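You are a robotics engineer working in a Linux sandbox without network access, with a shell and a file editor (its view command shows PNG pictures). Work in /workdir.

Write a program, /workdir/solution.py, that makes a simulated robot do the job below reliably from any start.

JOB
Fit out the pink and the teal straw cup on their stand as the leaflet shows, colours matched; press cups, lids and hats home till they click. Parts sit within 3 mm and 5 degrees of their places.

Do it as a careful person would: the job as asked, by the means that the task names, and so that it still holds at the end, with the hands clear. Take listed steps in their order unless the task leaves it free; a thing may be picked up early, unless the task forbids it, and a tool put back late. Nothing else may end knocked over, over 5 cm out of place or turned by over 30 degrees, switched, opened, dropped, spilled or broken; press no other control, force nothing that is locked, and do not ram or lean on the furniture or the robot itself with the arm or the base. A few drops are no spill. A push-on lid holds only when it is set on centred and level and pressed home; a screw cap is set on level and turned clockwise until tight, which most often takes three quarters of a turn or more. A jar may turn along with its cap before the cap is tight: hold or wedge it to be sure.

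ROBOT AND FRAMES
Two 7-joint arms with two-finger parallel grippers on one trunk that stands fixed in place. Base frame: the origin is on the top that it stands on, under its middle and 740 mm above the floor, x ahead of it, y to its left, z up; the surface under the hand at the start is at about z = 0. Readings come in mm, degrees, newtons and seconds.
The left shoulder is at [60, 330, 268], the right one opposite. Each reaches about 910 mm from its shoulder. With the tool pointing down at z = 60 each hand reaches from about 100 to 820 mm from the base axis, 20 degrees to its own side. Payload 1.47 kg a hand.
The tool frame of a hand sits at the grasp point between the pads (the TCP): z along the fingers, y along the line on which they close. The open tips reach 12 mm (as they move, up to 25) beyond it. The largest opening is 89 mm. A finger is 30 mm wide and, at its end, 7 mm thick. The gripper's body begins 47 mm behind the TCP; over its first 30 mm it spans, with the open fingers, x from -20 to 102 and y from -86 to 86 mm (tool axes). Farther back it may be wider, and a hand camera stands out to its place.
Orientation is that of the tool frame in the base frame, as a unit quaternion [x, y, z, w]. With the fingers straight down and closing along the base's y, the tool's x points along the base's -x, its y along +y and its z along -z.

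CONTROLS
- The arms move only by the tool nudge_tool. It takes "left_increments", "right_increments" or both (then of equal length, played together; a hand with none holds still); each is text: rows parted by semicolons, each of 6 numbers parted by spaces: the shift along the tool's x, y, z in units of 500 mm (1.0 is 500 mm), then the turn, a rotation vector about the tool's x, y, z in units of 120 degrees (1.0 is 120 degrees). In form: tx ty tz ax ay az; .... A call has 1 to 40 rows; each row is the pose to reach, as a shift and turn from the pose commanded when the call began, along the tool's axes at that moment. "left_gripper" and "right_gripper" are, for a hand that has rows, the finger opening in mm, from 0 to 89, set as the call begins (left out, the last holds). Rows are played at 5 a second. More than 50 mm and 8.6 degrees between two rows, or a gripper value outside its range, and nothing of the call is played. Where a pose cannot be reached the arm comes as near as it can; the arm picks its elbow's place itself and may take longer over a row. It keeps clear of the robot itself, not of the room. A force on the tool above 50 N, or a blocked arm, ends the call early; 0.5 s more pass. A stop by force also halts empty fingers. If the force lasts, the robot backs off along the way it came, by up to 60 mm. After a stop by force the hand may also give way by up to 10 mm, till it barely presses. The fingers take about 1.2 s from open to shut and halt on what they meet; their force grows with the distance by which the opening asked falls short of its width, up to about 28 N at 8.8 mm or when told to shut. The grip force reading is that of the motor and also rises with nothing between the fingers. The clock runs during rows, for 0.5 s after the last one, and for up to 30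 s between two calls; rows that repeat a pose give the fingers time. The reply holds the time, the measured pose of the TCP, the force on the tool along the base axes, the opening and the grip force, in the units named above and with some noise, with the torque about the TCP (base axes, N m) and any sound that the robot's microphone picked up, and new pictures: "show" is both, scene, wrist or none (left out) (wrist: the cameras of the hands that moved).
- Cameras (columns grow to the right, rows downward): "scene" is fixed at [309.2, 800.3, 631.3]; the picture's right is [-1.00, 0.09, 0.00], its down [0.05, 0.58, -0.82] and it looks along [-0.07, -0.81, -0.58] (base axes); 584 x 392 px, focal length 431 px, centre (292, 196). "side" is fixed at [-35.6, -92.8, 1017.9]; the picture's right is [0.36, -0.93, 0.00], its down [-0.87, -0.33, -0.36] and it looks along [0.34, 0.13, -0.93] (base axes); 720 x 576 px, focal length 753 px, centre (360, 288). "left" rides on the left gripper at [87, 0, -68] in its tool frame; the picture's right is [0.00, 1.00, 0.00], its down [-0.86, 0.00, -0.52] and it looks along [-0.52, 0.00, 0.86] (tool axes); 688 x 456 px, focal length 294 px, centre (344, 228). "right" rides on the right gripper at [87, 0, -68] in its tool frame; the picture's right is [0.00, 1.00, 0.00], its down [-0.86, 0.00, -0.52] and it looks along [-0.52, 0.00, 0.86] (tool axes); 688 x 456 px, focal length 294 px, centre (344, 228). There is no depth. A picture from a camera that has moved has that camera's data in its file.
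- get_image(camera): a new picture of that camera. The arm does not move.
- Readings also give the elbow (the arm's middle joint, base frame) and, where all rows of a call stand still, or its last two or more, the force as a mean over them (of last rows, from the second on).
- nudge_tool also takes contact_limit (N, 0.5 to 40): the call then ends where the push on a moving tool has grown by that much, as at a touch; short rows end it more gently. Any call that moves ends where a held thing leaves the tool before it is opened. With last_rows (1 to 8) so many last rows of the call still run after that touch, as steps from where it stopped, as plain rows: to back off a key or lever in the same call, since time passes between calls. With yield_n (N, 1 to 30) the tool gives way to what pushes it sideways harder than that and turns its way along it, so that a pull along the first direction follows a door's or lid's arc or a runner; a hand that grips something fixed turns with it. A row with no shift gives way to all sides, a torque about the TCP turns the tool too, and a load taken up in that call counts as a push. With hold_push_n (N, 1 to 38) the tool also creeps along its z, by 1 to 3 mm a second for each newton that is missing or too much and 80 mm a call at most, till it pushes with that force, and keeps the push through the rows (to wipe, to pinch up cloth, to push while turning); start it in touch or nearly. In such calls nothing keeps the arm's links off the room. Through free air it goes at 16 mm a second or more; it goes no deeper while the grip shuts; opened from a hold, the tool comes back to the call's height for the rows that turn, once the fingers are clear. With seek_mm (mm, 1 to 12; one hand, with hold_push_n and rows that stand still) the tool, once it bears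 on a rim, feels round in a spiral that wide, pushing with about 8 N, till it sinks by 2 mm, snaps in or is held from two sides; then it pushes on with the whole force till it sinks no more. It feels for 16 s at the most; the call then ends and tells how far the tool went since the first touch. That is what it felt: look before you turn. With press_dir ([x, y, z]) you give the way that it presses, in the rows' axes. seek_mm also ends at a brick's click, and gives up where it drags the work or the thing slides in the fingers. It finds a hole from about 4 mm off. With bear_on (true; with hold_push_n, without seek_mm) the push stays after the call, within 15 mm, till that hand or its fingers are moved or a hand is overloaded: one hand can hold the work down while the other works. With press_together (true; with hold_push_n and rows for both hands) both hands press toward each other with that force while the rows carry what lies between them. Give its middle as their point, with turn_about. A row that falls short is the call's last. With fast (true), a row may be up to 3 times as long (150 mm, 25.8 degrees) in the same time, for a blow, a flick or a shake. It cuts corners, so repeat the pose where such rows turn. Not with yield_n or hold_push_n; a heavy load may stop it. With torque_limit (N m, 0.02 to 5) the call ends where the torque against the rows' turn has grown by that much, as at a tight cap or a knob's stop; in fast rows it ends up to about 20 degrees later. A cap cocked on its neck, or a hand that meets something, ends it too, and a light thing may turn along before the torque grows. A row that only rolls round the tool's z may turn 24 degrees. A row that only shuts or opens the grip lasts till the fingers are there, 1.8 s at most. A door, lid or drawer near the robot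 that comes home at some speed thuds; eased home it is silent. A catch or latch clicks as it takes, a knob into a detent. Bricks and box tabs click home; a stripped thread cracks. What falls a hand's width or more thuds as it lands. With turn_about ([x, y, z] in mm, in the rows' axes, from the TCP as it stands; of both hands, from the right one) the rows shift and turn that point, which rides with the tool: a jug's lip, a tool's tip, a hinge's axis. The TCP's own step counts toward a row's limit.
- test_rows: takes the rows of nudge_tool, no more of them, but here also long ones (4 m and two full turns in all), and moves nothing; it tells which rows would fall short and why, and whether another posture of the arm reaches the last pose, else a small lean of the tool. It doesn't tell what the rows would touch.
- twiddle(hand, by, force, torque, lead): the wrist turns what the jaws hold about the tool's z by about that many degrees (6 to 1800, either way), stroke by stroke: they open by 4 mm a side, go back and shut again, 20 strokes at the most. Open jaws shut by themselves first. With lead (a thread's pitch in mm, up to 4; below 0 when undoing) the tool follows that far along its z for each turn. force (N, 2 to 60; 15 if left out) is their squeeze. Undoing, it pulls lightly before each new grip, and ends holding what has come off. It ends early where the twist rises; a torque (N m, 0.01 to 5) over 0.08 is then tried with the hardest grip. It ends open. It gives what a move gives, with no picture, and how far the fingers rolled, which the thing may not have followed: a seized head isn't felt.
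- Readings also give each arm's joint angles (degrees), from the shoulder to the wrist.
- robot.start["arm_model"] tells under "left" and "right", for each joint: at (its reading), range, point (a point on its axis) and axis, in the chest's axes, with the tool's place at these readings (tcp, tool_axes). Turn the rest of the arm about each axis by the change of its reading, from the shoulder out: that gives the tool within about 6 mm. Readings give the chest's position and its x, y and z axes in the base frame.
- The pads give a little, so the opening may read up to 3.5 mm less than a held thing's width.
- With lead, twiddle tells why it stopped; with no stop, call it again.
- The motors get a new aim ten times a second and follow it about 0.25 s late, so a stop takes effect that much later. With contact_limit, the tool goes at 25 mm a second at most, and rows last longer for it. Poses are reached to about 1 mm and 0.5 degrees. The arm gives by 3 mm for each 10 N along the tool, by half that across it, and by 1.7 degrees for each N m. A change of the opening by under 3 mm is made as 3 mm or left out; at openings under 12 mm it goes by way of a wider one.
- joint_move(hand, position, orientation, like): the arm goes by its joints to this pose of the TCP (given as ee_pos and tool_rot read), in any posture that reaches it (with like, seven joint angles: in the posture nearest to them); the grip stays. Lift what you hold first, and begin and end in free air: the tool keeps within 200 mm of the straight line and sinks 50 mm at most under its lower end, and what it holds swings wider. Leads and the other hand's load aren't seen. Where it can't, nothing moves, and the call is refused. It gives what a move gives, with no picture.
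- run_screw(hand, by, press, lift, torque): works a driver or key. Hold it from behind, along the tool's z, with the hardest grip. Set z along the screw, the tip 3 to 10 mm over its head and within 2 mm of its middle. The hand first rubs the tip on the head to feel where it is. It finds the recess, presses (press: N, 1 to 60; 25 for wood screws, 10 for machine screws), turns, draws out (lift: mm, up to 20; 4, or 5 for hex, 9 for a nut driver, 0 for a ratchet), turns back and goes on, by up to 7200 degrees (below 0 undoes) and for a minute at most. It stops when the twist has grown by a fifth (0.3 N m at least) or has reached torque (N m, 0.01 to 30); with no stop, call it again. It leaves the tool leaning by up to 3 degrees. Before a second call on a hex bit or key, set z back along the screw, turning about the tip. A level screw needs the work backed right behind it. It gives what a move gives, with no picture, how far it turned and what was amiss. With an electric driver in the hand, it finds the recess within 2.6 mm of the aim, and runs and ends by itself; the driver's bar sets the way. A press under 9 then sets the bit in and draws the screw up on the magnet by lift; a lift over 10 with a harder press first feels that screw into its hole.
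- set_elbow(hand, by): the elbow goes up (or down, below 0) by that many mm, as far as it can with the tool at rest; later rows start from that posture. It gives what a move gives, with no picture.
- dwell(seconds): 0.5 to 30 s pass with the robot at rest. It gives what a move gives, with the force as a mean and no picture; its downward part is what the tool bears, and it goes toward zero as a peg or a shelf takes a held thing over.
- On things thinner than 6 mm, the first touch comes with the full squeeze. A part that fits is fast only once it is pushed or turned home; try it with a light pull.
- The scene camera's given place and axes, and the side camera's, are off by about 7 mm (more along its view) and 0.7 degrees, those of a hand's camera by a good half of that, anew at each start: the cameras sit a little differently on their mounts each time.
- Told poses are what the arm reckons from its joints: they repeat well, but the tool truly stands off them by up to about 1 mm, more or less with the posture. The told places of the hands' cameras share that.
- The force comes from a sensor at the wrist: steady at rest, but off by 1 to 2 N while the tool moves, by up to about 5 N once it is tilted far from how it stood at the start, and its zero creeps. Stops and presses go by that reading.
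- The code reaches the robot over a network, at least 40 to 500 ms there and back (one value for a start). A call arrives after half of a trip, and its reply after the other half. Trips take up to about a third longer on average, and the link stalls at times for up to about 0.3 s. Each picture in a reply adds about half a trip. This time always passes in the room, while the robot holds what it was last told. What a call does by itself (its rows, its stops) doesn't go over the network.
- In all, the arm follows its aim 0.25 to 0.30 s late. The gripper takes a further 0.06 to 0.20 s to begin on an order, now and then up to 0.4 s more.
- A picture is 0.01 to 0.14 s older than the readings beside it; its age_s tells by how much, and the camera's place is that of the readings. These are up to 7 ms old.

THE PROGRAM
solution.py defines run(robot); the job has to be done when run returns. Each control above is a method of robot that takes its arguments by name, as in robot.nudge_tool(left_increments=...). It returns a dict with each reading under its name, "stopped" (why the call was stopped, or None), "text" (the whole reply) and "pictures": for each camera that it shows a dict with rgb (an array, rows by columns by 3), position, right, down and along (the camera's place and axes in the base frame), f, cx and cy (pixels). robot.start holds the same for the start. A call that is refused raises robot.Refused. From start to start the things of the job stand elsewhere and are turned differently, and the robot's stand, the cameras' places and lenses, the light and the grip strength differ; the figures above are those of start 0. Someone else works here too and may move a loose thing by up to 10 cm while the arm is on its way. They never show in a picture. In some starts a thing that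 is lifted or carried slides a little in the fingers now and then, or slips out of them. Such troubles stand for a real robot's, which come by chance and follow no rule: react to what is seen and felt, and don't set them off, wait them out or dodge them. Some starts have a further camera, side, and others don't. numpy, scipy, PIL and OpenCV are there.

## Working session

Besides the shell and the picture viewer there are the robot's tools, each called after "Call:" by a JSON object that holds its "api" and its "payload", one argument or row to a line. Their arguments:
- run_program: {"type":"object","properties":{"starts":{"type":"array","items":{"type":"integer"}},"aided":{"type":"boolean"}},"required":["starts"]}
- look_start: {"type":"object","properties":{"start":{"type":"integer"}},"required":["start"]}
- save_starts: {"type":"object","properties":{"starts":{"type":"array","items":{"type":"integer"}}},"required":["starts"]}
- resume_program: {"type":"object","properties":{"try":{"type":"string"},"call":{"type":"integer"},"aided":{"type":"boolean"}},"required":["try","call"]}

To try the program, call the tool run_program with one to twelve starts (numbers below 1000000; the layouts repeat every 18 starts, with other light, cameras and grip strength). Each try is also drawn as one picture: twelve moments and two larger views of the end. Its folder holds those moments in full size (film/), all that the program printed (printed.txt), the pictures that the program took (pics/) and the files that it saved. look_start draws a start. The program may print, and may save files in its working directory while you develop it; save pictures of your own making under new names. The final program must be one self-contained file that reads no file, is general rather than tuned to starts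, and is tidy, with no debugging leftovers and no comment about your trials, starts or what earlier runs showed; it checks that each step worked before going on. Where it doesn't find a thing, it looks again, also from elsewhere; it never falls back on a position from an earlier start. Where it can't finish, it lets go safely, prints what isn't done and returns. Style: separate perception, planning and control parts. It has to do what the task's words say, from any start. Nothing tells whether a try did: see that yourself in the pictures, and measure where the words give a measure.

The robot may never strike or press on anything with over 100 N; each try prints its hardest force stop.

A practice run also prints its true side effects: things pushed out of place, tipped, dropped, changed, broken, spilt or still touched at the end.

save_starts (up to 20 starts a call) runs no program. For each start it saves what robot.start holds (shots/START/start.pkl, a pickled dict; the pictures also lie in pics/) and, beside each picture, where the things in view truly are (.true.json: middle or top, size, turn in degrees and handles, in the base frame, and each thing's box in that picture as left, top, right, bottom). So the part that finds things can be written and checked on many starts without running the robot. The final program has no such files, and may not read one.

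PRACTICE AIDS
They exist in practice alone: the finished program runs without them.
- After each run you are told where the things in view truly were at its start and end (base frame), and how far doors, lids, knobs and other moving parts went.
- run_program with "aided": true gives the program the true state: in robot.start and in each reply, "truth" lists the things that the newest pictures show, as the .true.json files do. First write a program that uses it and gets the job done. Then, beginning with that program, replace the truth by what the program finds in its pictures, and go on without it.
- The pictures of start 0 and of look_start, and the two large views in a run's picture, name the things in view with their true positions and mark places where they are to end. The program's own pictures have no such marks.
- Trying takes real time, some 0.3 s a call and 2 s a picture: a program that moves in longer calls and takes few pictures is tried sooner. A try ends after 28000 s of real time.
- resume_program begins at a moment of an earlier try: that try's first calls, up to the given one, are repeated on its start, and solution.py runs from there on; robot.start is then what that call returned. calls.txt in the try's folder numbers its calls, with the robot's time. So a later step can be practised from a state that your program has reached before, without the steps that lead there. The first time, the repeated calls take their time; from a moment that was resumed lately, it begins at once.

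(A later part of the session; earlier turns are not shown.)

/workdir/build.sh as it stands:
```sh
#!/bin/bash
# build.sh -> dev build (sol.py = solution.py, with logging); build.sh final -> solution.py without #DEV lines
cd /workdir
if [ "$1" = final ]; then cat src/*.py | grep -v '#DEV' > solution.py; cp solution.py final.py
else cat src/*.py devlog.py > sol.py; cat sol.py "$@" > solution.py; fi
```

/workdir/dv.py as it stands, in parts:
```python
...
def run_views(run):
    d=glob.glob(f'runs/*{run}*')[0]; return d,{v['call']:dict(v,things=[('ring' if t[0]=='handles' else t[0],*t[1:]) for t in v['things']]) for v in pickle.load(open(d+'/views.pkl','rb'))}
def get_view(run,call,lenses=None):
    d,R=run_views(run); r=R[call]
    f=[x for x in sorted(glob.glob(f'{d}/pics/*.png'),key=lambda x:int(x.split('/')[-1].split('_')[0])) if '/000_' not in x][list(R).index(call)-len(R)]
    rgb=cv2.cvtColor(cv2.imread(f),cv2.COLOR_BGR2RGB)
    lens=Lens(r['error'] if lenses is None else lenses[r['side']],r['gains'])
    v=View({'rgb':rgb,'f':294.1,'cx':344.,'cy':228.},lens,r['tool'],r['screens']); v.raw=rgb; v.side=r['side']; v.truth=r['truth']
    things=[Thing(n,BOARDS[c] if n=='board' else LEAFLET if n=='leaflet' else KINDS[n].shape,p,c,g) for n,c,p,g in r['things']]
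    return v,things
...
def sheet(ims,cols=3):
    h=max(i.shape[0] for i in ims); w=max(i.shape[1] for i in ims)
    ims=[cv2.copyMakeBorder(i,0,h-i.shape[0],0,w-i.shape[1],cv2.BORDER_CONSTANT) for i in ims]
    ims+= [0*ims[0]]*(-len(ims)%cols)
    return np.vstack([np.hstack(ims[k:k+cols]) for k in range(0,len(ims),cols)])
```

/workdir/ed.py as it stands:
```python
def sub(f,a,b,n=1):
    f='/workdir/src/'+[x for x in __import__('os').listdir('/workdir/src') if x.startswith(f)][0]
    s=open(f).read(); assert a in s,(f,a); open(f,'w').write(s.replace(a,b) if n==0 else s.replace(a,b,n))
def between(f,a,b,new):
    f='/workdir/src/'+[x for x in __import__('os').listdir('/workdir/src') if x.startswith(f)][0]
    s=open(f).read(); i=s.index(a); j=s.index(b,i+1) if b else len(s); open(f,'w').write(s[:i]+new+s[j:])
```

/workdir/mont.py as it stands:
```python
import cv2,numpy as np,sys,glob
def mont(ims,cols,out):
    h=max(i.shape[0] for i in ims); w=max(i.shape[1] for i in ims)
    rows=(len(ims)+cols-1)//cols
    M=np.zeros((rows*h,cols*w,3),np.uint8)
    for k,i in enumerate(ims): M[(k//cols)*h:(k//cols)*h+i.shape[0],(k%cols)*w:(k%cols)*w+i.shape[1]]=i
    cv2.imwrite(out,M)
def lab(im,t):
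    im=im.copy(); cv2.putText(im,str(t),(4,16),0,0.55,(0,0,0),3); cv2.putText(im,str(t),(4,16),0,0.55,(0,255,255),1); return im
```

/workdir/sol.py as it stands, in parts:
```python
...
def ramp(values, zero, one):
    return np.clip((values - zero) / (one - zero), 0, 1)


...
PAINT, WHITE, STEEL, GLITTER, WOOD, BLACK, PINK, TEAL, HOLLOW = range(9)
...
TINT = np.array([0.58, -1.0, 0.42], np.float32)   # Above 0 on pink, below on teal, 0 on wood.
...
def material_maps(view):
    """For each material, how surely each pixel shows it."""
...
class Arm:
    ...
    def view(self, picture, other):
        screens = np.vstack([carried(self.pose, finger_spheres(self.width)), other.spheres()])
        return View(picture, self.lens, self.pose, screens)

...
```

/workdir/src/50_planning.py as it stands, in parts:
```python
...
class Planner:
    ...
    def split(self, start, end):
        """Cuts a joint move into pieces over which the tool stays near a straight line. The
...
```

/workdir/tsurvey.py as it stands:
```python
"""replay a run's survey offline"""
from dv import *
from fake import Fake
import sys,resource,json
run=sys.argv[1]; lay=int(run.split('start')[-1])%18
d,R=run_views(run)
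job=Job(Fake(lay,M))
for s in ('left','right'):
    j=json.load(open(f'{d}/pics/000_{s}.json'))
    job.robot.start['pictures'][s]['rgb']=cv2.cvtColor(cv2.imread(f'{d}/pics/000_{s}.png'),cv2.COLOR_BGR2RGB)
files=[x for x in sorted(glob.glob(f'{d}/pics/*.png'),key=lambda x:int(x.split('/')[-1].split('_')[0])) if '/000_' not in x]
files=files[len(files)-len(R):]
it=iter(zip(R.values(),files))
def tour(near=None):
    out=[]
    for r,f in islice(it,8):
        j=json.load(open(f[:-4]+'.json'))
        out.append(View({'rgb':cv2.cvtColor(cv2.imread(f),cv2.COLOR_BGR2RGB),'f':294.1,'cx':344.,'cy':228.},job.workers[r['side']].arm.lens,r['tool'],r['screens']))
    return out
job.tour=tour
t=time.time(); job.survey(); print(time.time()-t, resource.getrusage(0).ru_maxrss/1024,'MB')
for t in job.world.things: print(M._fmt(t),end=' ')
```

View /workdir/v/a.png

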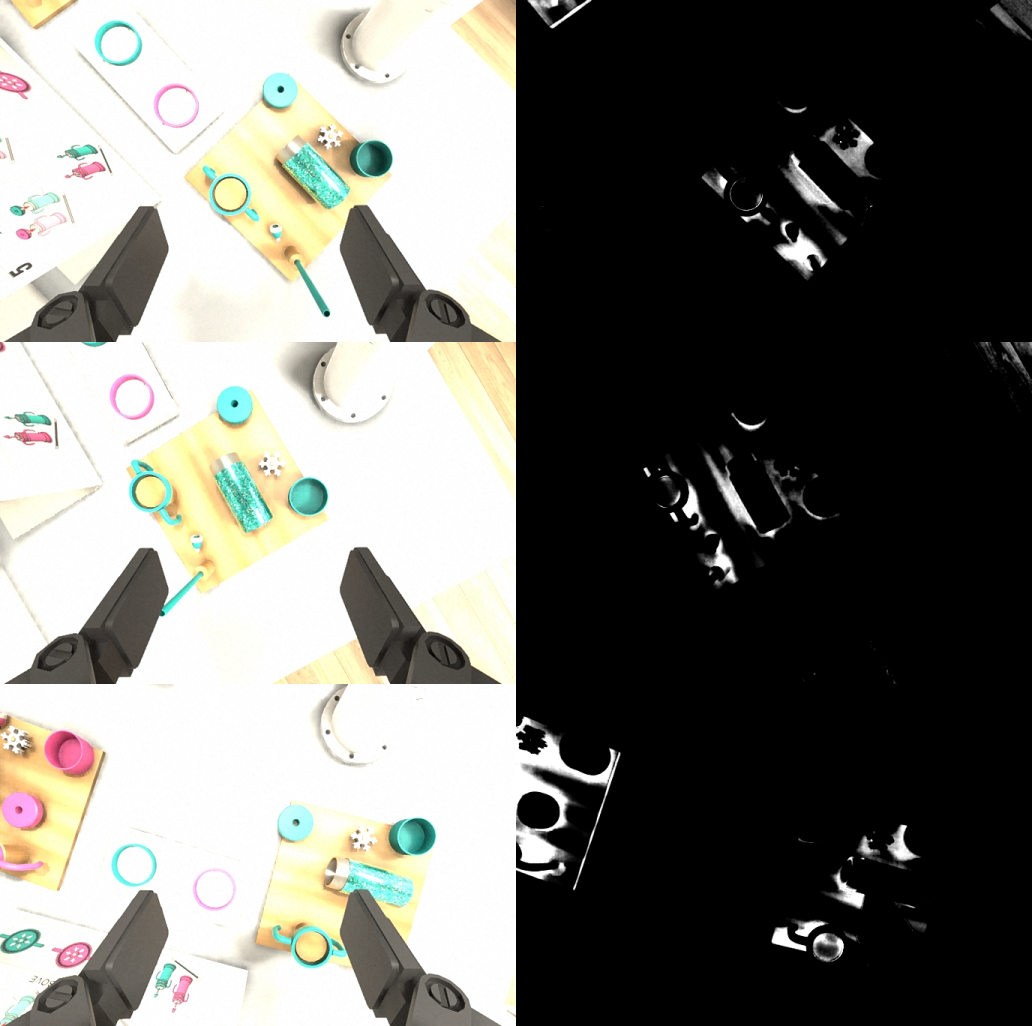

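```bash
cd /workdir && python - <<'EOF'
from ed import *
between('45','def material_maps','def covered','''def material_maps(view):
    """For each material, how surely each pixel shows it. Where the picture is burnt out,
    white is kept neutral, and wood, whose red burns out first, may be paler."""
    rgb = np.minimum(view.rgb, 255 * view.lens.gains.min())
    light, pale = rgb.mean(2), rgb.min(2)
    tint = rgb @ TINT / (light + 15)
    burnt = ramp(rgb[..., 0] / (255 * view.lens.gains.min()), 0.96, 0.99)
    warmth = (rgb[..., 0] - rgb[..., 2]) / (light + 15) * (1 + 1.5 * burnt)
    neutral = ramp((rgb.max(2) - pale) / (light + 15), 0.32, 0.18)
    ground = cv2.morphologyEx(pale, cv2.MORPH_OPEN, np.ones((19, 19), np.uint8))
    return {PINK: ramp(tint, 0.12, 0.28), TEAL: ramp(tint, -0.1, -0.24),
            WHITE: neutral * ramp((pale - ground) / (ground + 20), 0.12, 0.3),
            WOOD: ramp(warmth, 0.25, 0.42) * ramp(np.abs(tint), 0.2, 0.1),
            STEEL: neutral * ramp(light / np.median(light), 0.75, 0.55)}


''')
EOF
./build.sh; python - <<'EOF'
from dv import *
rows={}
for d in glob.glob('runs/*_start*'):
    n=int(d.split('start')[-1])
    for s in ('left','right'):
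        im=cv2.imread(f'{d}/pics/000_{s}.png')
        if im is not None: rows[n,s]=(round(float((im[...,2]>250).mean()),2),int(np.percentile(im.mean(2),70)))
r=sorted(rows.items(),key=lambda x:-x[1][0]); print(len(r),r[:14]); print(sorted(rows.items(),key=lambda x:x[1][1])[:8])
d,R=run_views('042_start419'); ims=[]
for c in list(R)[:8]:
    v,th=get_view('042_start419',c)
    if v.side=='left' and len(ims)<6:
        m=material_maps(v); ims+= [cv2.cvtColor(v.raw,cv2.COLOR_RGB2BGR), (np.dstack([m[WOOD]*0.6+m[WHITE],m[TEAL]+m[WOOD]*0.6+m[WHITE],m[PINK]+m[WOOD]*0.6+m[WHITE]]).clip(0,1)*255).astype(np.uint8)]
cv2.imwrite('v/a.png',cv2.resize(sheet(ims,2),None,fx=.75,fy=.75,interpolation=cv2.INTER_AREA))
EOF
python tsurvey.py 042_start419; cat dev.txt | cut -c1-200
```

```text
204 [((419, 'left'), (0.82, 254)), ((190, 'right'), (0.11, 185)), ((215, 'right'), (0.06, 198)), ((138, 'right'), (0.05, 175)), ((391, 'left'), (0.04, 165)), ((379, 'left'), (0.04, 189)), ((110, 'left'), (0.04, 179)), ((181, 'left'), (0.04, 175)), ((400, 'left'), (0.03, 179)), ((400, 'right'), (0.03, 165)), ((9, 'left'), (0.03, 182)), ((137, 'right'), (0.03, 167)), ((386, 'left'), (0.03, 189)), ((181, 'right'), (0.03, 170))]
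[((431, 'right'), (0.0, 51)), ((372, 'right'), (0.0, 103)), ((373, 'right'), (0.0, 108)), ((377, 'right'), (0.0, 119)), ((361, 'right'), (0.0, 120)), ((202, 'right'), (0.0, 121)), ((22, 'right'), (0.0, 122)), ((366, 'right'), (0.0, 123))]
47.55440020561218 331.7421875 MB
<leaflet [577.9, 50.0, 132.2] t62.0 h0> <stand [376.6, 101.5, 12.5] t0.0 h-92> <bootp [226.4, -107.4, 20.9] t0.0 h2> <boott [215.4, 453.4, 17.2] t0.0 h-2> <ringp [408.4, -164.2, 39.7] t0.0 h85> <lidp [334.3, -164.0, 17.0] t0.0 h-8> <cupp [306.1, -254.0, 34.8] t90.0 h-83> <ringt [413.1, 330.5, 38.7] t0.0 h91> <lidt [241.8, 267.7, 17.0] t0.0 h-11> <charm [228.7, -197.5, 20.7] t0.0 h24> <hatp [203.9, -239.5, 15.4] t112.3 h77> <strawp [399.8, -304.6, 90.5] t0.4 h5> <charm [237.8, 378.7, 19.8] t0.0 h30> <strawt [418.2, 471.9, 90.5] t0.3 h11> <hatt [410.4, 429.0, 12.9] t106.3 h149> <boardp [318.9, -205.0, 31.5] t0.0 h-6> <cupt [302.8, 395.4, 29.8] t90.0 h-1> <boardt [327.1, 380.2, 28.5] t0.0 h1> #0 search 16 13
#0 search [('board', None), ('board', None), ('cup', 7)] <boardp [318.9, -205.0, 30.6] t0.2 h-6> <cupt [303.4, 395.1, 30.1] t88.8 h-2>
#0 still <stand [376.5, 100.9, 11.7] t0.1 h-92> <stand [376.6, 101.5, 11.3] t0.1 h-92> [0.67/1595]
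#0 still <bootp [226.3, -108.4, 20.9] t0.0 h2> <bootp [226.4, -107.4, 20.6] t0.0 h2> [0.77/508]
#0 still <boott [215.0, 452.9, 17.6] t0.0 h-2> <boott [215.4, 453.4, 17.2] t0.3 h-2> [0.78/504]
#0 still <cupp [305.5, -254.1, 34.8] t90.0 h-83> <cupp [306.1, -254.0, 33.2] t89.4 h-83> [0.69/402]
#0 still <cupt [303.4, 395.1, 30.1] t90.0 h-1> <cupt [302.8, 395.4, 29.8] t89.0 h-1> [0.51/494]
#0 still <ringp [408.4, -164.6, 40.0] t0.0 h84> <ringp [408.4, -164.2, 39.7] t0.0 h85> [0.83/632]
#0 still <ringt [413.2, 330.8, 38.9] t0.0 h91> <ringt [413.1, 330.5, 38.7] t0.1 h91> [0.66/587]
#0 still <lidp [334.6, -164.4, 17.0] t0.0 h-8> <lidp [334.3, -164.0, 16.9] t0.0 h-8> [0.82/222]
#0 still <lidt [241.6, 267.5, 17.0] t0.0 h-11> <lidt [241.8, 267.7, 16.8] t0.0 h-11> [0.54/264]
#0 still <strawp [399.1, -304.1, 90.5] t0.5 h5> <strawp [399.8, -304.6, 90.2] t0.4 h5> [0.78/152]
#0 still <strawt [416.7, 472.0, 90.5] t0.3 h11> <strawt [418.2, 471.9, 90.5] t0.3 h11> [0.56/66]
#0 still <charm [228.5, -197.4, 20.8] t0.0 h25> <charm [228.7, -197.5, 20.7] t0.0 h24> [0.69/474]
#0 still <charm [237.2, 378.5, 19.7] t0.0 h31> <charm [237.8, 378.7, 19.8] t0.0 h30> [0.45/490]
#0 still <hatp [203.7, -239.7, 15.3] t111.7 h77> <hatp [203.9, -239.5, 15.0] t112.3 h77> [0.61/168]
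#0 still <hatt [410.7, 429.5, 12.5] t107.6 h148> <hatt [410.4, 429.0, 12.9] t106.3 h149> [0.55/174]
#0 search [('board', None)] <boardt [327.1, 380.2, 28.5] t0.4 h1>
#0 wall -502.0 -485.0[ WARN:0@1.540] global loadsave.cpp:275 findDecoder imread_('runs/032_start211/pics/000_left.png'): can't open/read file: check file path/integrity
[ WARN:0@1.540] global loadsave.cpp:275 findDecoder imread_('runs/032_start211/pics/000_right.png'): can't open/read file: check file path/integrity
[ WARN:0@2.484] global loadsave.cpp:275 findDecoder imread_('runs/027_start141/pics/000_left.png'): can't open/read file: check file path/integrity
[ WARN:0@2.484] global loadsave.cpp:275 findDecoder imread_('runs/027_start141/pics/000_right.png'): can't open/read file: check file path/integrity
[ WARN:0@3.690] global loadsave.cpp:275 findDecoder imread_('runs/011_start1/pics/000_left.png'): can't open/read file: check file path/integrity
[ WARN:0@3.690] global loadsave.cpp:275 findDecoder imread_('runs/011_start1/pics/000_right.png'): can't open/read file: check file path/integrity
[ WARN:0@4.231] global loadsave.cpp:275 findDecoder imread_('runs/012_start1/pics/000_left.png'): can't open/read file: check file path/integrity
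[ WARN:0@4.231] global loadsave.cpp:275 findDecoder imread_('runs/012_start1/pics/000_right.png'): can't open/read file: check file path/integrity
[ WARN:0@6.180] global loadsave.cpp:275 findDecoder imread_('runs/021_start128/pics/000_left.png'): can't open/read file: check file path/integrity
[ WARN:0@6.180] global loadsave.cpp:275 findDecoder imread_('runs/021_start128/pics/000_right.png'): can't open/read file: check file path/integrity
[ WARN:0@6.389] global loadsave.cpp:275 findDecoder imread_('runs/025_start141/pics/000_left.png'): can't open/read file: check file path/integrity
[ WARN:0@6.389] global loadsave.cpp:275 findDecoder imread_('runs/025_start141/pics/000_right.png'): can't open/read file: check file path/integrity
[ WARN:0@6.549] global loadsave.cpp:275 findDecoder imread_('runs/035_start375/pics/000_left.png'): can't open/read file: check file path/integrity
[ WARN:0@6.549] global loadsave.cpp:275 findDecoder imread_('runs/035_start375/pics/000_right.png'): can't open/read file: check file path/integrity
[ WARN:0@6.549] global loadsave.cpp:275 findDecoder imread_('runs/015_start16/pics/000_left.png'): can't open/read file: check file path/integrity
[ WARN:0@6.549] global loadsave.cpp:275 findDecoder imread_('runs/015_start16/pics/000_right.png'): can't open/read file: check file path/integrity
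[ WARN:0@6.640] global loadsave.cpp:275 findDecoder imread_('runs/026_start141/pics/000_left.png'): can't open/read file: check file path/integrity
[ WARN:0@6.640] global loadsave.cpp:275 findDecoder imread_('runs/026_start141/pics/000_right.png'): can't open/read file: check file path/integrity
[ WARN:0@6.640] global loadsave.cpp:275 findDecoder imread_('runs/024_start141/pics/000_left.png'): can't open/read file: check file path/integrity
[ WARN:0@6.640] global loadsave.cpp:275 findDecoder imread_('runs/024_start141/pics/000_right.png'): can't open/read file: check file path/integrity
[ WARN:0@6.685] global loadsave.cpp:275 findDecoder imread_('runs/038_start383/pics/000_left.png'): can't open/read file: check file path/integrity
[ WARN:0@6.685] global loadsave.cpp:275 findDecoder imread_('runs/038_start383/pics/000_right.png'): can't open/read file: check file path/integrity
```

View /workdir/v/a.png

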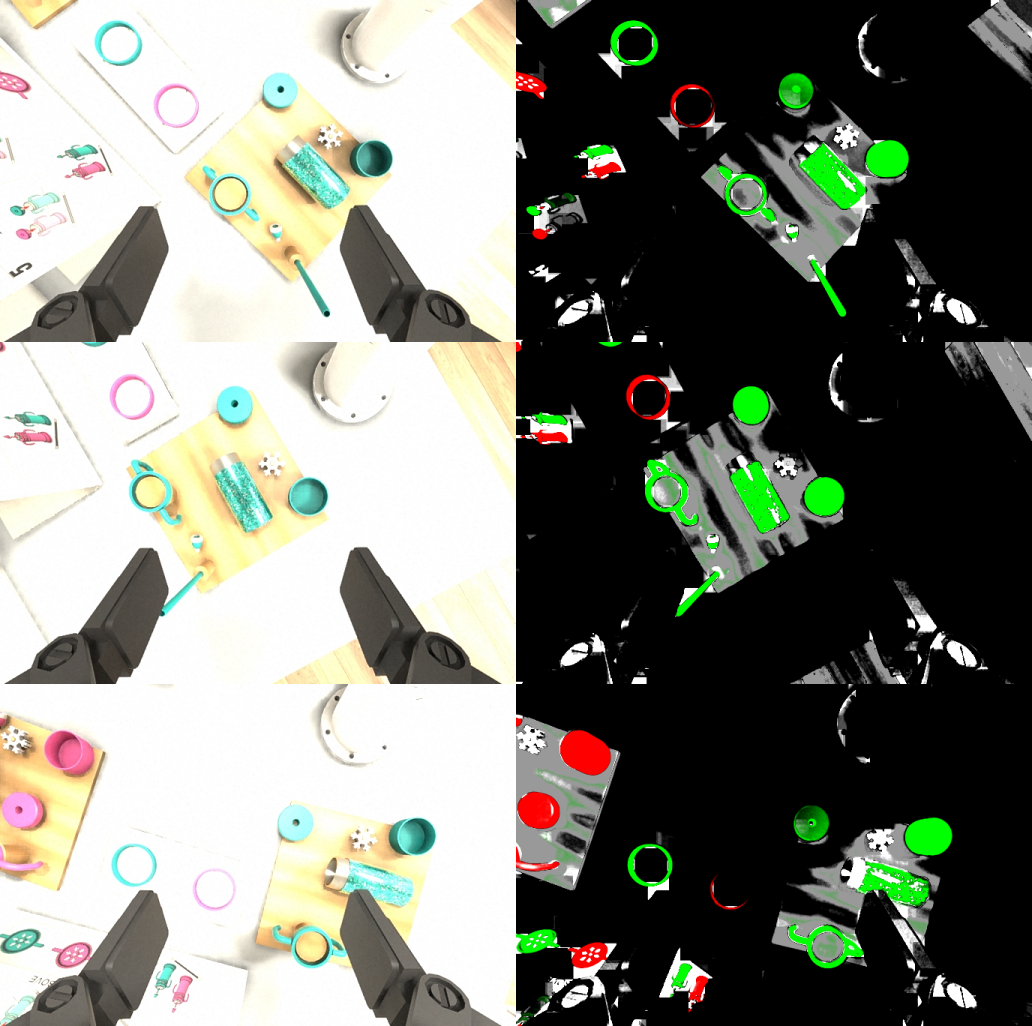

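```bash
cd /workdir; ls; wc -l src/*; cat build.sh; cat tsurvey.py
```

```text
a.txt
b.txt
ba.py
base.py
bl.py
bl2.py
boot0.pkl
boot1.pkl
bound.pkl
build.sh
chk.py
dev.txt
dev_close.py
dev_collect.py
devlog.py
dims.py
drops.py
dv.py
e1.py
e2.py
ed.py
fake.py
felts.py
final.py
final_v12.py
flips.py
geo0.py
mkres.py
mont.py
moves.py
o0.txt
o1.txt
ov.py
pics
pr.py
rect.py
refus.py
rp.py
runs
shots
slides.py
sol.py
sol_034.py
sol_old.py
sol_prev.py
solution.py
src
src_v1
src_v10
src_v11
src_v12
src_v2
src_v3
src_v4
src_v5
src_v6
src_v7
src_v8
src_v9
start0
t.py
t1.py
t183.py
t184.py
t196.py
t2.py
t205.py
t211.py
t361.py
t383.py
t383b.py
t428.py
t_kin.py
tast.py
tboot.py
tboot2.py
tboot3.py
tcup.py
tdet.py
tdrop.py
tflip.py
tflip2.py
tflip3.py
tfoot.py
tfoot2.py
tl2.py
tl3.py
tl4.py
tlean.py
tlid.py
tline.py
tn2.py
tn3.py
tn4.py
tn5.py
tnear.py
tplan.py
tr.py
tr2.py
tsurvey.py
tw.py
tw2.py
tw3.py
tw4.py
tw5.py
twall.py
twall2.py
twatch.py
tyaw.py
tyaw2.py
v
x1.py
x2.py
x3.py
x4.py
xa.py
xdrop.py
xelb.py
xfoot.py
xj.py
xp.py
xres.py
xs.py
    19 src/00_head.py
   279 src/10_geometry.py
   132 src/20_parts.py
   154 src/25_robot.py
    56 src/30_world.py
   332 src/40_perception.py
   383 src/45_search.py
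   220 src/47_tracking.py
   279 src/50_planning.py
   330 src/55_grasps.py
   152 src/60_control.py
   224 src/70_work.py
   487 src/80_job.py
  3047 total
#!/bin/bash
# build.sh -> dev build (sol.py = solution.py, with logging); build.sh final -> solution.py without #DEV lines
cd /workdir
if [ "$1" = final ]; then cat src/*.py | grep -v '#DEV' > solution.py; cp solution.py final.py
else cat src/*.py devlog.py > sol.py; cat sol.py "$@" > solution.py; fi
"""replay a run's survey offline"""
from dv import *
from fake import Fake
import sys,resource,json
run=sys.argv[1]; lay=int(run.split('start')[-1])%18
d,R=run_views(run)
job=Job(Fake(lay,M))
for s in ('left','right'):
    j=json.load(open(f'{d}/pics/000_{s}.json'))
    job.robot.start['pictures'][s]['rgb']=cv2.cvtColor(cv2.imread(f'{d}/pics/000_{s}.png'),cv2.COLOR_BGR2RGB)
files=[x for x in sorted(glob.glob(f'{d}/pics/*.png'),key=lambda x:int(x.split('/')[-1].split('_')[0])) if '/000_' not in x]
files=files[len(files)-len(R):]
it=iter(zip(R.values(),files))
def tour(near=None):
    out=[]
    for r,f in islice(it,8):
        j=json.load(open(f[:-4]+'.json'))
        out.append(View({'rgb':cv2.cvtColor(cv2.imread(f),cv2.COLOR_BGR2RGB),'f':294.1,'cx':344.,'cy':228.},job.workers[r['side']].arm.lens,r['tool'],r['screens']))
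    return out
job.tour=tour
t=time.time(); job.survey(); print(time.time()-t, resource.getrusage(0).ru_maxrss/1024,'MB')
for t in job.world.things: print(M._fmt(t),end=' ')
```

```bash
cd /workdir; cat src/40_perception.py
```

```text
# =====================================================================================
# Perception: pictures, and the fitting of models to their edges
# =====================================================================================

TINT = np.array([0.58, -1.0, 0.42], np.float32)   # Above 0 on pink, below on teal, 0 on wood.
TINT_SIGNS = {PINK: 1.0, TEAL: -1.0}
LENS_SPREADS = np.r_[3.0, 3.0, 6.0, np.full(3, np.radians(0.35))]
VIEW_SPREADS = np.r_[np.full(3, 0.4), np.full(3, np.radians(0.08))]


@dataclass(eq=False)
class Lens:
    """What is known of a hand camera: its true pose in its told frame, and its colour cast."""
    error: np.ndarray = field(default_factory=lambda: np.eye(4))
    gains: np.ndarray = None


def grey_gains(rgb):
    """Gains that make the picture's pale surfaces neutral."""
    pixels = rgb[::4, ::4].reshape(-1, 3).astype(np.float32)
    pixels = pixels[(pixels.min(1) > 70) & (pixels.max(1) < 245)]
    shares = pixels / pixels.mean(1, keepdims=True)
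    cast = np.ones(3, np.float32)
    for tolerance in (0.2, 0.12, 0.08):
        pale = np.abs(shares - cast).max(1) < tolerance
        cast = np.median(shares[pale], axis=0) if pale.any() else cast
    return 1 / cast


def screened(points, eye, spheres):
    """Which points lie behind, or nearly behind, one of the spheres."""
    offsets = spheres[:, :3] - points[:, None]
    along = np.einsum('nki,ni->nk', offsets, unit(eye - points))
    nearest = np.clip(along, 0, np.linalg.norm(eye - points, axis=1)[:, None])
    aside = np.einsum('nki,nki->nk', offsets, offsets) - nearest * (2 * along - nearest)
    return (aside < (spheres[:, 3] + 2.0) ** 2).any(1)


class View:
    """A picture from a hand camera, with the pose of that hand. screens are the spheres of
    the robot that may be in the way."""

    def __init__(self, picture, lens, tool, screens):
        self.told = tool @ CAMERA_MOUNT
        self.focal, self.centre = picture['f'], np.array([picture['cx'], picture['cy']]) - 0.5
        self.lens, self.tool, self.screens = lens, tool, screens
        if lens.gains is None:
            lens.gains = grey_gains(picture['rgb'])
        self.rgb = cv2.GaussianBlur(picture['rgb'] * lens.gains, (0, 0), 0.55)
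        self.size = np.array(self.rgb.shape[1::-1])

    @property
    def camera(self):
        return self.told @ self.lens.error

    def project(self, points):
        """Pixels and depths."""
        camera = self.camera
        local = (points - camera[:3, 3]) @ camera[:3, :3]
        depth = np.maximum(local[..., 2], 1e-3)
        return self.centre + self.focal * local[..., :2] / depth[..., None], depth

    def sample(self, image, points):
        """The values of an image, laid over this picture, at a grid of points; NaN outside."""
        return cv2.remap(image, self.project(points)[0].astype(np.float32), None,
                         cv2.INTER_LINEAR, borderValue=np.nan)

    def inside(self, pixels, margin=0.0):
        return ((pixels >= margin) & (pixels <= self.size - 1 - margin)).all(-1)

    def hidden(self, points, things):
        """Which points the robot or the things hide."""
        eye = self.camera[:3, 3]
        to_eye, lengths = unit(eye - points), np.linalg.norm(eye - points, axis=1)
        hidden = screened(points, eye, self.screens)
        for thing in things:
            back = inverse(thing.pose)
            starts, ways = apply(back, points), to_eye @ back[:3, :3].T
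            ways[np.abs(ways) < 1e-9] = 1e-9
            walls = (np.array([thing.shape.low, thing.shape.high])[:, None] - starts) / ways
            enter = np.maximum(walls.min(0).max(1), 0.8)
            leave = np.minimum(walls.max(0).min(1), lengths)
            rays = np.flatnonzero((enter < leave) & ~hidden)
            travel = enter[rays]
            while len(rays):
                gap = thing.shape.distance(starts[rays] + ways[rays] * travel[:, None])
                hidden[rays[gap < -0.25]] = True
                travel = travel + np.maximum(gap, 0) + 1.2
                going = (gap >= -0.25) & (travel < leave[rays])
                rays, travel = rays[going], travel[going]
        return hidden


@dataclass
class Contour:
    """The edge points of a thing that a view shows, and what lies on their two sides."""
    view: View
    thing: Thing
    points: np.ndarray      # In the thing's frame.
    across: np.ndarray      # In the picture, toward the inner side.
    inner: np.ndarray
    outer: np.ndarray       # -1 where the background shows.
    shade: np.ndarray       # 1 where the inner side is the brighter, -1 where the darker.


def contour_of(thing, view, things, spacing=3.0):
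    edges, pose = thing.shape.edges, thing.pose
    eye = apply(inverse(pose), [view.camera[:3, 3]])[0]
    facing = np.einsum('nki,ni->nk', edges.normals, unit(eye - edges.point))
    rises = edges.normals @ pose[2, :3]
    first = np.where((facing > 0).all(1), rises.argmax(1), facing.argmax(1))
    rows = np.arange(len(first))
    inner, outer = edges.materials[rows, first], edges.materials[rows, 1 - first]
    convex = np.sum(edges.normals[:, 0] * edges.inward[:, 1], axis=1) < 1e-6
    silhouette = (facing.max(1) > 0) & (facing.min(1) <= 0) & convex
    crease = (facing.min(1) > 0.1) & ((inner != outer) | (np.ptp(rises, axis=1) > 0.55))
    pixels, depth = view.project(apply(pose, edges.point))
    chosen = np.flatnonzero((silhouette | crease) & view.inside(pixels, 5) & (depth > 20))
    ahead = view.project(apply(pose, edges.point[chosen] + 0.1 * edges.tangent[chosen]))[0]
    ahead -= pixels[chosen]
    across = unit(ahead[:, ::-1] * [1, -1])
    toward = np.where(silhouette[chosen, None], -edges.normals[chosen].sum(1),
                      edges.inward[chosen, first[chosen]])
    beside = view.project(apply(pose, edges.point[chosen] + 0.1 * unit(toward)))[0] - pixels[chosen]
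    across *= np.sign(np.sum(across * beside, axis=1))[:, None]
    drawn_out = np.linalg.norm(ahead, axis=1) * depth[chosen] / view.focal > 0.025
    chosen, across = chosen[drawn_out], across[drawn_out]
    cells = np.c_[np.floor(pixels[chosen] / spacing), np.round(across)]
    sparse = np.unique(cells, axis=0, return_index=True)[1]
    chosen, across = chosen[sparse], across[sparse]
    seen = ~view.hidden(apply(pose, edges.point[chosen]), things)
    chosen, across = chosen[seen], across[seen]
    inner, outer = (np.where(side == PAINT, thing.colour or WHITE, side) for side in (inner, outer))
    shade = np.where(crease | (rises[rows, first] > 0.5), 1.0, -1.0)
    return Contour(view, thing, edges.point[chosen], across, inner[chosen],
                   np.where(silhouette & (outer != HOLLOW), -1, outer)[chosen], shade[chosen])


def tint_sign(materials, colour):
    signs = np.select([materials == PINK, materials == TEAL], [1.0, -1.0], 0.0)
    return np.where(materials == GLITTER, TINT_SIGNS.get(colour, 0.0), signs)[:, None]


def edge_strengths(contour, colours):
    """How well each place on the search lines looks like the edge that the model has there."""
    slopes = colours[:, 4:] - colours[:, :-4]
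    slopes = (slopes[:, 1:-1] + colours[:, 4:-2] - colours[:, 2:-4]) / 1.6
    outside, inside = colours[:, :-6], colours[:, 6:]
    scale = colours.mean((1, 2))[:, None] + 25
    tint_slope, light_slope = slopes @ TINT / scale, slopes.mean(-1) / scale
    any_slope = np.linalg.norm(slopes, axis=-1) / scale / np.sqrt(3)
    inner_sign = tint_sign(contour.inner, contour.thing.colour)
    outer_sign = tint_sign(contour.outer, contour.thing.colour)
    tinted_inside, tinted_outside = (
        ramp(inner_sign * (side @ TINT) / (side.mean(-1) + 15), 0, 0.3)
        for side in (inside, outside))
    colour_edge = np.sign(inner_sign - outer_sign) * tint_slope
    shading = contour.shade[:, None] * light_slope * tinted_inside * tinted_outside ** 2
    inner, outer = contour.inner[:, None], contour.outer[:, None]
    whiteness = (inside.min(-1) / (inside.max(-1) + 1)) ** 2
    return np.select(
        [(inner_sign != 0) & (inner == outer), (inner == GLITTER) & (outer < 0),
         (inner_sign != 0) & (outer < 0), inner_sign != outer_sign,
         (inner == WHITE) & (contour.shade[:, None] > 0), inner == WHITE, inner == BLACK,
         outer == HOLLOW, inner == HOLLOW],
        [1.2 * shading, np.maximum(colour_edge, 0) + 0.4 * any_slope,
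         np.maximum(colour_edge * tinted_inside, 1.2 * shading), colour_edge,
         np.where(light_slope > 0, any_slope, 0) * whiteness, 0.6 * any_slope * whiteness,
         -light_slope * (outer < 0) * (inside.max(-1) < 75), light_slope, 0 * light_slope],
        0.7 * any_slope)


def find_edges(contour, reach):
    """Where the picture has each edge, within reach pixels of the model's, and how clearly."""
    view = contour.view
    pixels = view.project(apply(contour.thing.pose, contour.points))[0]
    steps = np.arange(-np.ceil(2 * reach) - 4, np.ceil(2 * reach) + 5) / 2
    lines = pixels[:, None] + steps[:, None] * contour.across[:, None]
    along = contour.across[:, None, ::-1] * [1, -1]
    colours = np.mean([cv2.remap(view.rgb, (lines + side * along).astype(np.float32), None,
                                 cv2.INTER_LINEAR, borderMode=cv2.BORDER_REPLICATE)
                       for side in (-1.2, 0, 1.2)], axis=0)
    strengths = edge_strengths(contour, colours)
    before, here, after = strengths[:, :-2], strengths[:, 1:-1], strengths[:, 2:]
    steps = steps[4:-4]
    peaks = np.where((here >= before) & (here > after), np.clip(here, 0, None), 0)
    rows = np.arange(len(pixels))
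    best = (np.sqrt(peaks) * np.exp(-0.7 * (steps / reach) ** 2)).argmax(1)
    before, here, after = before[rows, best], here[rows, best], after[rows, best]
    offsets = steps[best] + 0.25 * (before - after) / np.minimum(before - 2 * here + after, -1e-6)
    clearness = np.clip((peaks[rows, best] - 0.025) / 0.12, 0, 1)
    return pixels + np.where(clearness > 0, offsets, 0)[:, None] * contour.across, clearness


@dataclass
class Belief:
    """Where a thing is expected, and how firmly: the inverse covariance of its twist."""
    thing: Thing
    pose: np.ndarray
    firmness: np.ndarray
    views: list = None      # The only views to look for it in, if not in all.
    riders: tuple = ()      # Things that are fixed to it.


def belief(thing, across=10.0, up=10.0, tilt=10.0, yaw=10.0, axes=np.eye(3), pivot=(0, 0, 0),
           spin=0.0):
    """A belief in a thing's present pose, with spreads in mm and degrees along the given axes.
    It turns about the pivot, a point of its own, and by spin about its own z besides."""
    spreads = np.r_[np.broadcast_to(across, 2), up, np.radians([*np.broadcast_to(tilt, 2), yaw])]
    own_spin = np.r_[0, 0, 0, thing.pose[:3, 2] * np.radians(spin)]
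    modes = np.c_[np.kron(np.eye(2), axes) * spreads, own_spin]
    modes[:3] += np.cross(thing.pose[:3, :3] @ pivot, modes[3:].T).T
    return Belief(thing, thing.pose, np.linalg.inv(modes @ modes.T))


@dataclass
class Fit:
    """The share of a thing's expected edges that were found, their count and its covariance."""
    support: float
    count: int
    covariance: np.ndarray

    @property
    def merit(self):
        return self.support * self.count ** 0.3

    def refutes(self, least):
        """Whether many edges should have shown, and no more than this share did."""
        return self.count >= ENOUGH_EDGES and self.support <= least


ENOUGH_EDGES = 40
EDGE_NOISE = 0.7    # In pixels.


def edge_rates(contour, found, origin):
    """The distances from the model's edges to those found, and their rates of change
    with a twist of the thing about the origin and with a twist of the lens."""
    view, points = contour.view, apply(contour.thing.pose, contour.points)
    pixels, depth = view.project(points)
    slant = np.sum(contour.across * (pixels - view.centre), axis=1)
    local = np.c_[view.focal * contour.across, -slant] / depth[:, None]
    pull = local @ view.camera[:3, :3].T
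    return (np.sum((found - pixels) * contour.across, axis=1),
            np.c_[pull, np.cross(points - origin, pull)],
            -np.c_[local, np.cross(apply(inverse(view.camera), points), local)])


def fit(beliefs, views, others=(), reaches=(6, 4, 2.5, 1.5, 1.5), lenses=(), keep_shifts=False):
    """Moves the things, and the given lenses, till the models' edges lie on the pictures'.
    Each view may shift a little, since the arms know their poses only so well."""
    things = [each.thing for each in beliefs]
    carriers = {thing: each.thing for each in beliefs for thing in (each.thing, *each.riders)}
    mounts = {thing: inverse(carrier.pose) @ thing.pose for thing, carrier in carriers.items()}
    scene = list(dict.fromkeys([*carriers, *others]))
    copies = {view: copy(view) for each in beliefs for view in each.views or views}
    items = [*things, *lenses, *copies.values()]
    slots = {item: np.arange(6 * k, 6 * k + 6) for k, item in enumerate(items)}
    for reach in reaches:
        contours = [contour_of(thing, copies[view], scene) for each in beliefs
                    for thing in (each.thing, *each.riders) for view in each.views or views]
        matches = [(each, *find_edges(each, reach)) for each in contours if len(each.points)]
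        for width in (0.8 * reach, 0.5 * reach, 0.4 * reach):
            priors = [(each.thing, each.firmness, twist_between(each.thing.pose, each.pose))
                      for each in beliefs]
            priors += [(lens, np.diag(LENS_SPREADS ** -2), twist_between(lens.error, np.eye(4)))
                       for lens in lenses]
            priors += [(shifted, np.diag(VIEW_SPREADS ** -2),
                        twist_between(np.eye(4), inverse(shifted.told) @ view.told))
                       for view, shifted in copies.items()]
            matrix, vector, tallies = normal_equations(priors, matches, width, slots, carriers)
            step = np.linalg.solve(matrix, vector)
            poses = {thing: twisted(thing.pose, step[slots[thing]]) for thing in things}
            for thing, carrier in carriers.items():
                thing.pose = twisted(poses[carrier] @ mounts[thing], np.zeros(6))
            for lens in lenses:
                lens.error = lens.error @ twisted(np.eye(4), step[slots[lens]])
            for shifted in copies.values():
                shifted.told = shifted.told @ twisted(np.eye(4), step[slots[shifted]])
    if keep_shifts:
        for view, shifted in copies.items():
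            view.told = shifted.told
    covariance = np.linalg.inv(matrix)
    return [Fit(tallies[thing][0] / max(tallies[thing][1], 1), int(tallies[thing][1]),
                covariance[np.ix_(slots[thing], slots[thing])]) for thing in things]


def fit_widely(expected, motions, views, others, favour=1.04, possible=None):
    """Fits a thing from where it is expected and from where each motion would bring it.
    It is left at the best possible result, with some favour for the first."""
    things = (expected.thing, *expected.riders)
    starts, results = [thing.pose for thing in things], []
    for motion in (np.eye(4), *motions):
        for thing, start in zip(things, starts):
            thing.pose = motion @ start
        found = fit([replace(expected, pose=motion @ expected.pose)], views, others,
                    (6, 4, 2.5, 1.5))[0]
        if not results or possible is None or possible(expected.thing):
            results.append((found.merit * (1 if results else favour), found,
                            [thing.pose for thing in things]))
    best = max(results, key=lambda result: result[0])
    _, found, poses = best if best[1].count > ENOUGH_EDGES / 2 else results[0]
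    for thing, pose in zip(things, poses):
        thing.pose = pose
    return found


def shifts_round(radius, count=6):
    """Level shifts to all sides."""
    angles = np.arange(count) * 2 * np.pi / count
    return pose_of(position=radius * np.c_[np.cos(angles), np.sin(angles), 0 * angles])


def normal_equations(priors, matches, width, slots, carriers):
    """One robust least-squares step, and for each thing its edges found and expected."""
    matrix, vector = np.zeros((6 * len(slots),) * 2), np.zeros(6 * len(slots))
    for item, firmness, pull in priors:
        matrix[np.ix_(slots[item], slots[item])] += firmness
        vector[slots[item]] += firmness @ pull
    tallies = {thing: np.zeros(2) for thing in carriers.values()}
    for contour, found, clearness in matches:
        thing = carriers[contour.thing]
        misses, rates, view_rates = edge_rates(contour, found, thing.pose[:3, 3])
        index = np.concatenate([slots[item] for item in (thing, contour.view, contour.view.lens)
                                if item in slots])
        rates = np.hstack([rates, view_rates, view_rates])[:, :len(index)]
        weights = clearness / (1 + (misses / width) ** 2) ** 2 / EDGE_NOISE ** 2
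        matrix[np.ix_(index, index)] += rates.T @ (rates * weights[:, None])
        vector[index] += rates.T @ (misses * weights)
        tallies[thing] += clearness @ np.exp(-(misses / 1.1) ** 2), len(misses)
    return matrix, vector, tallies
```

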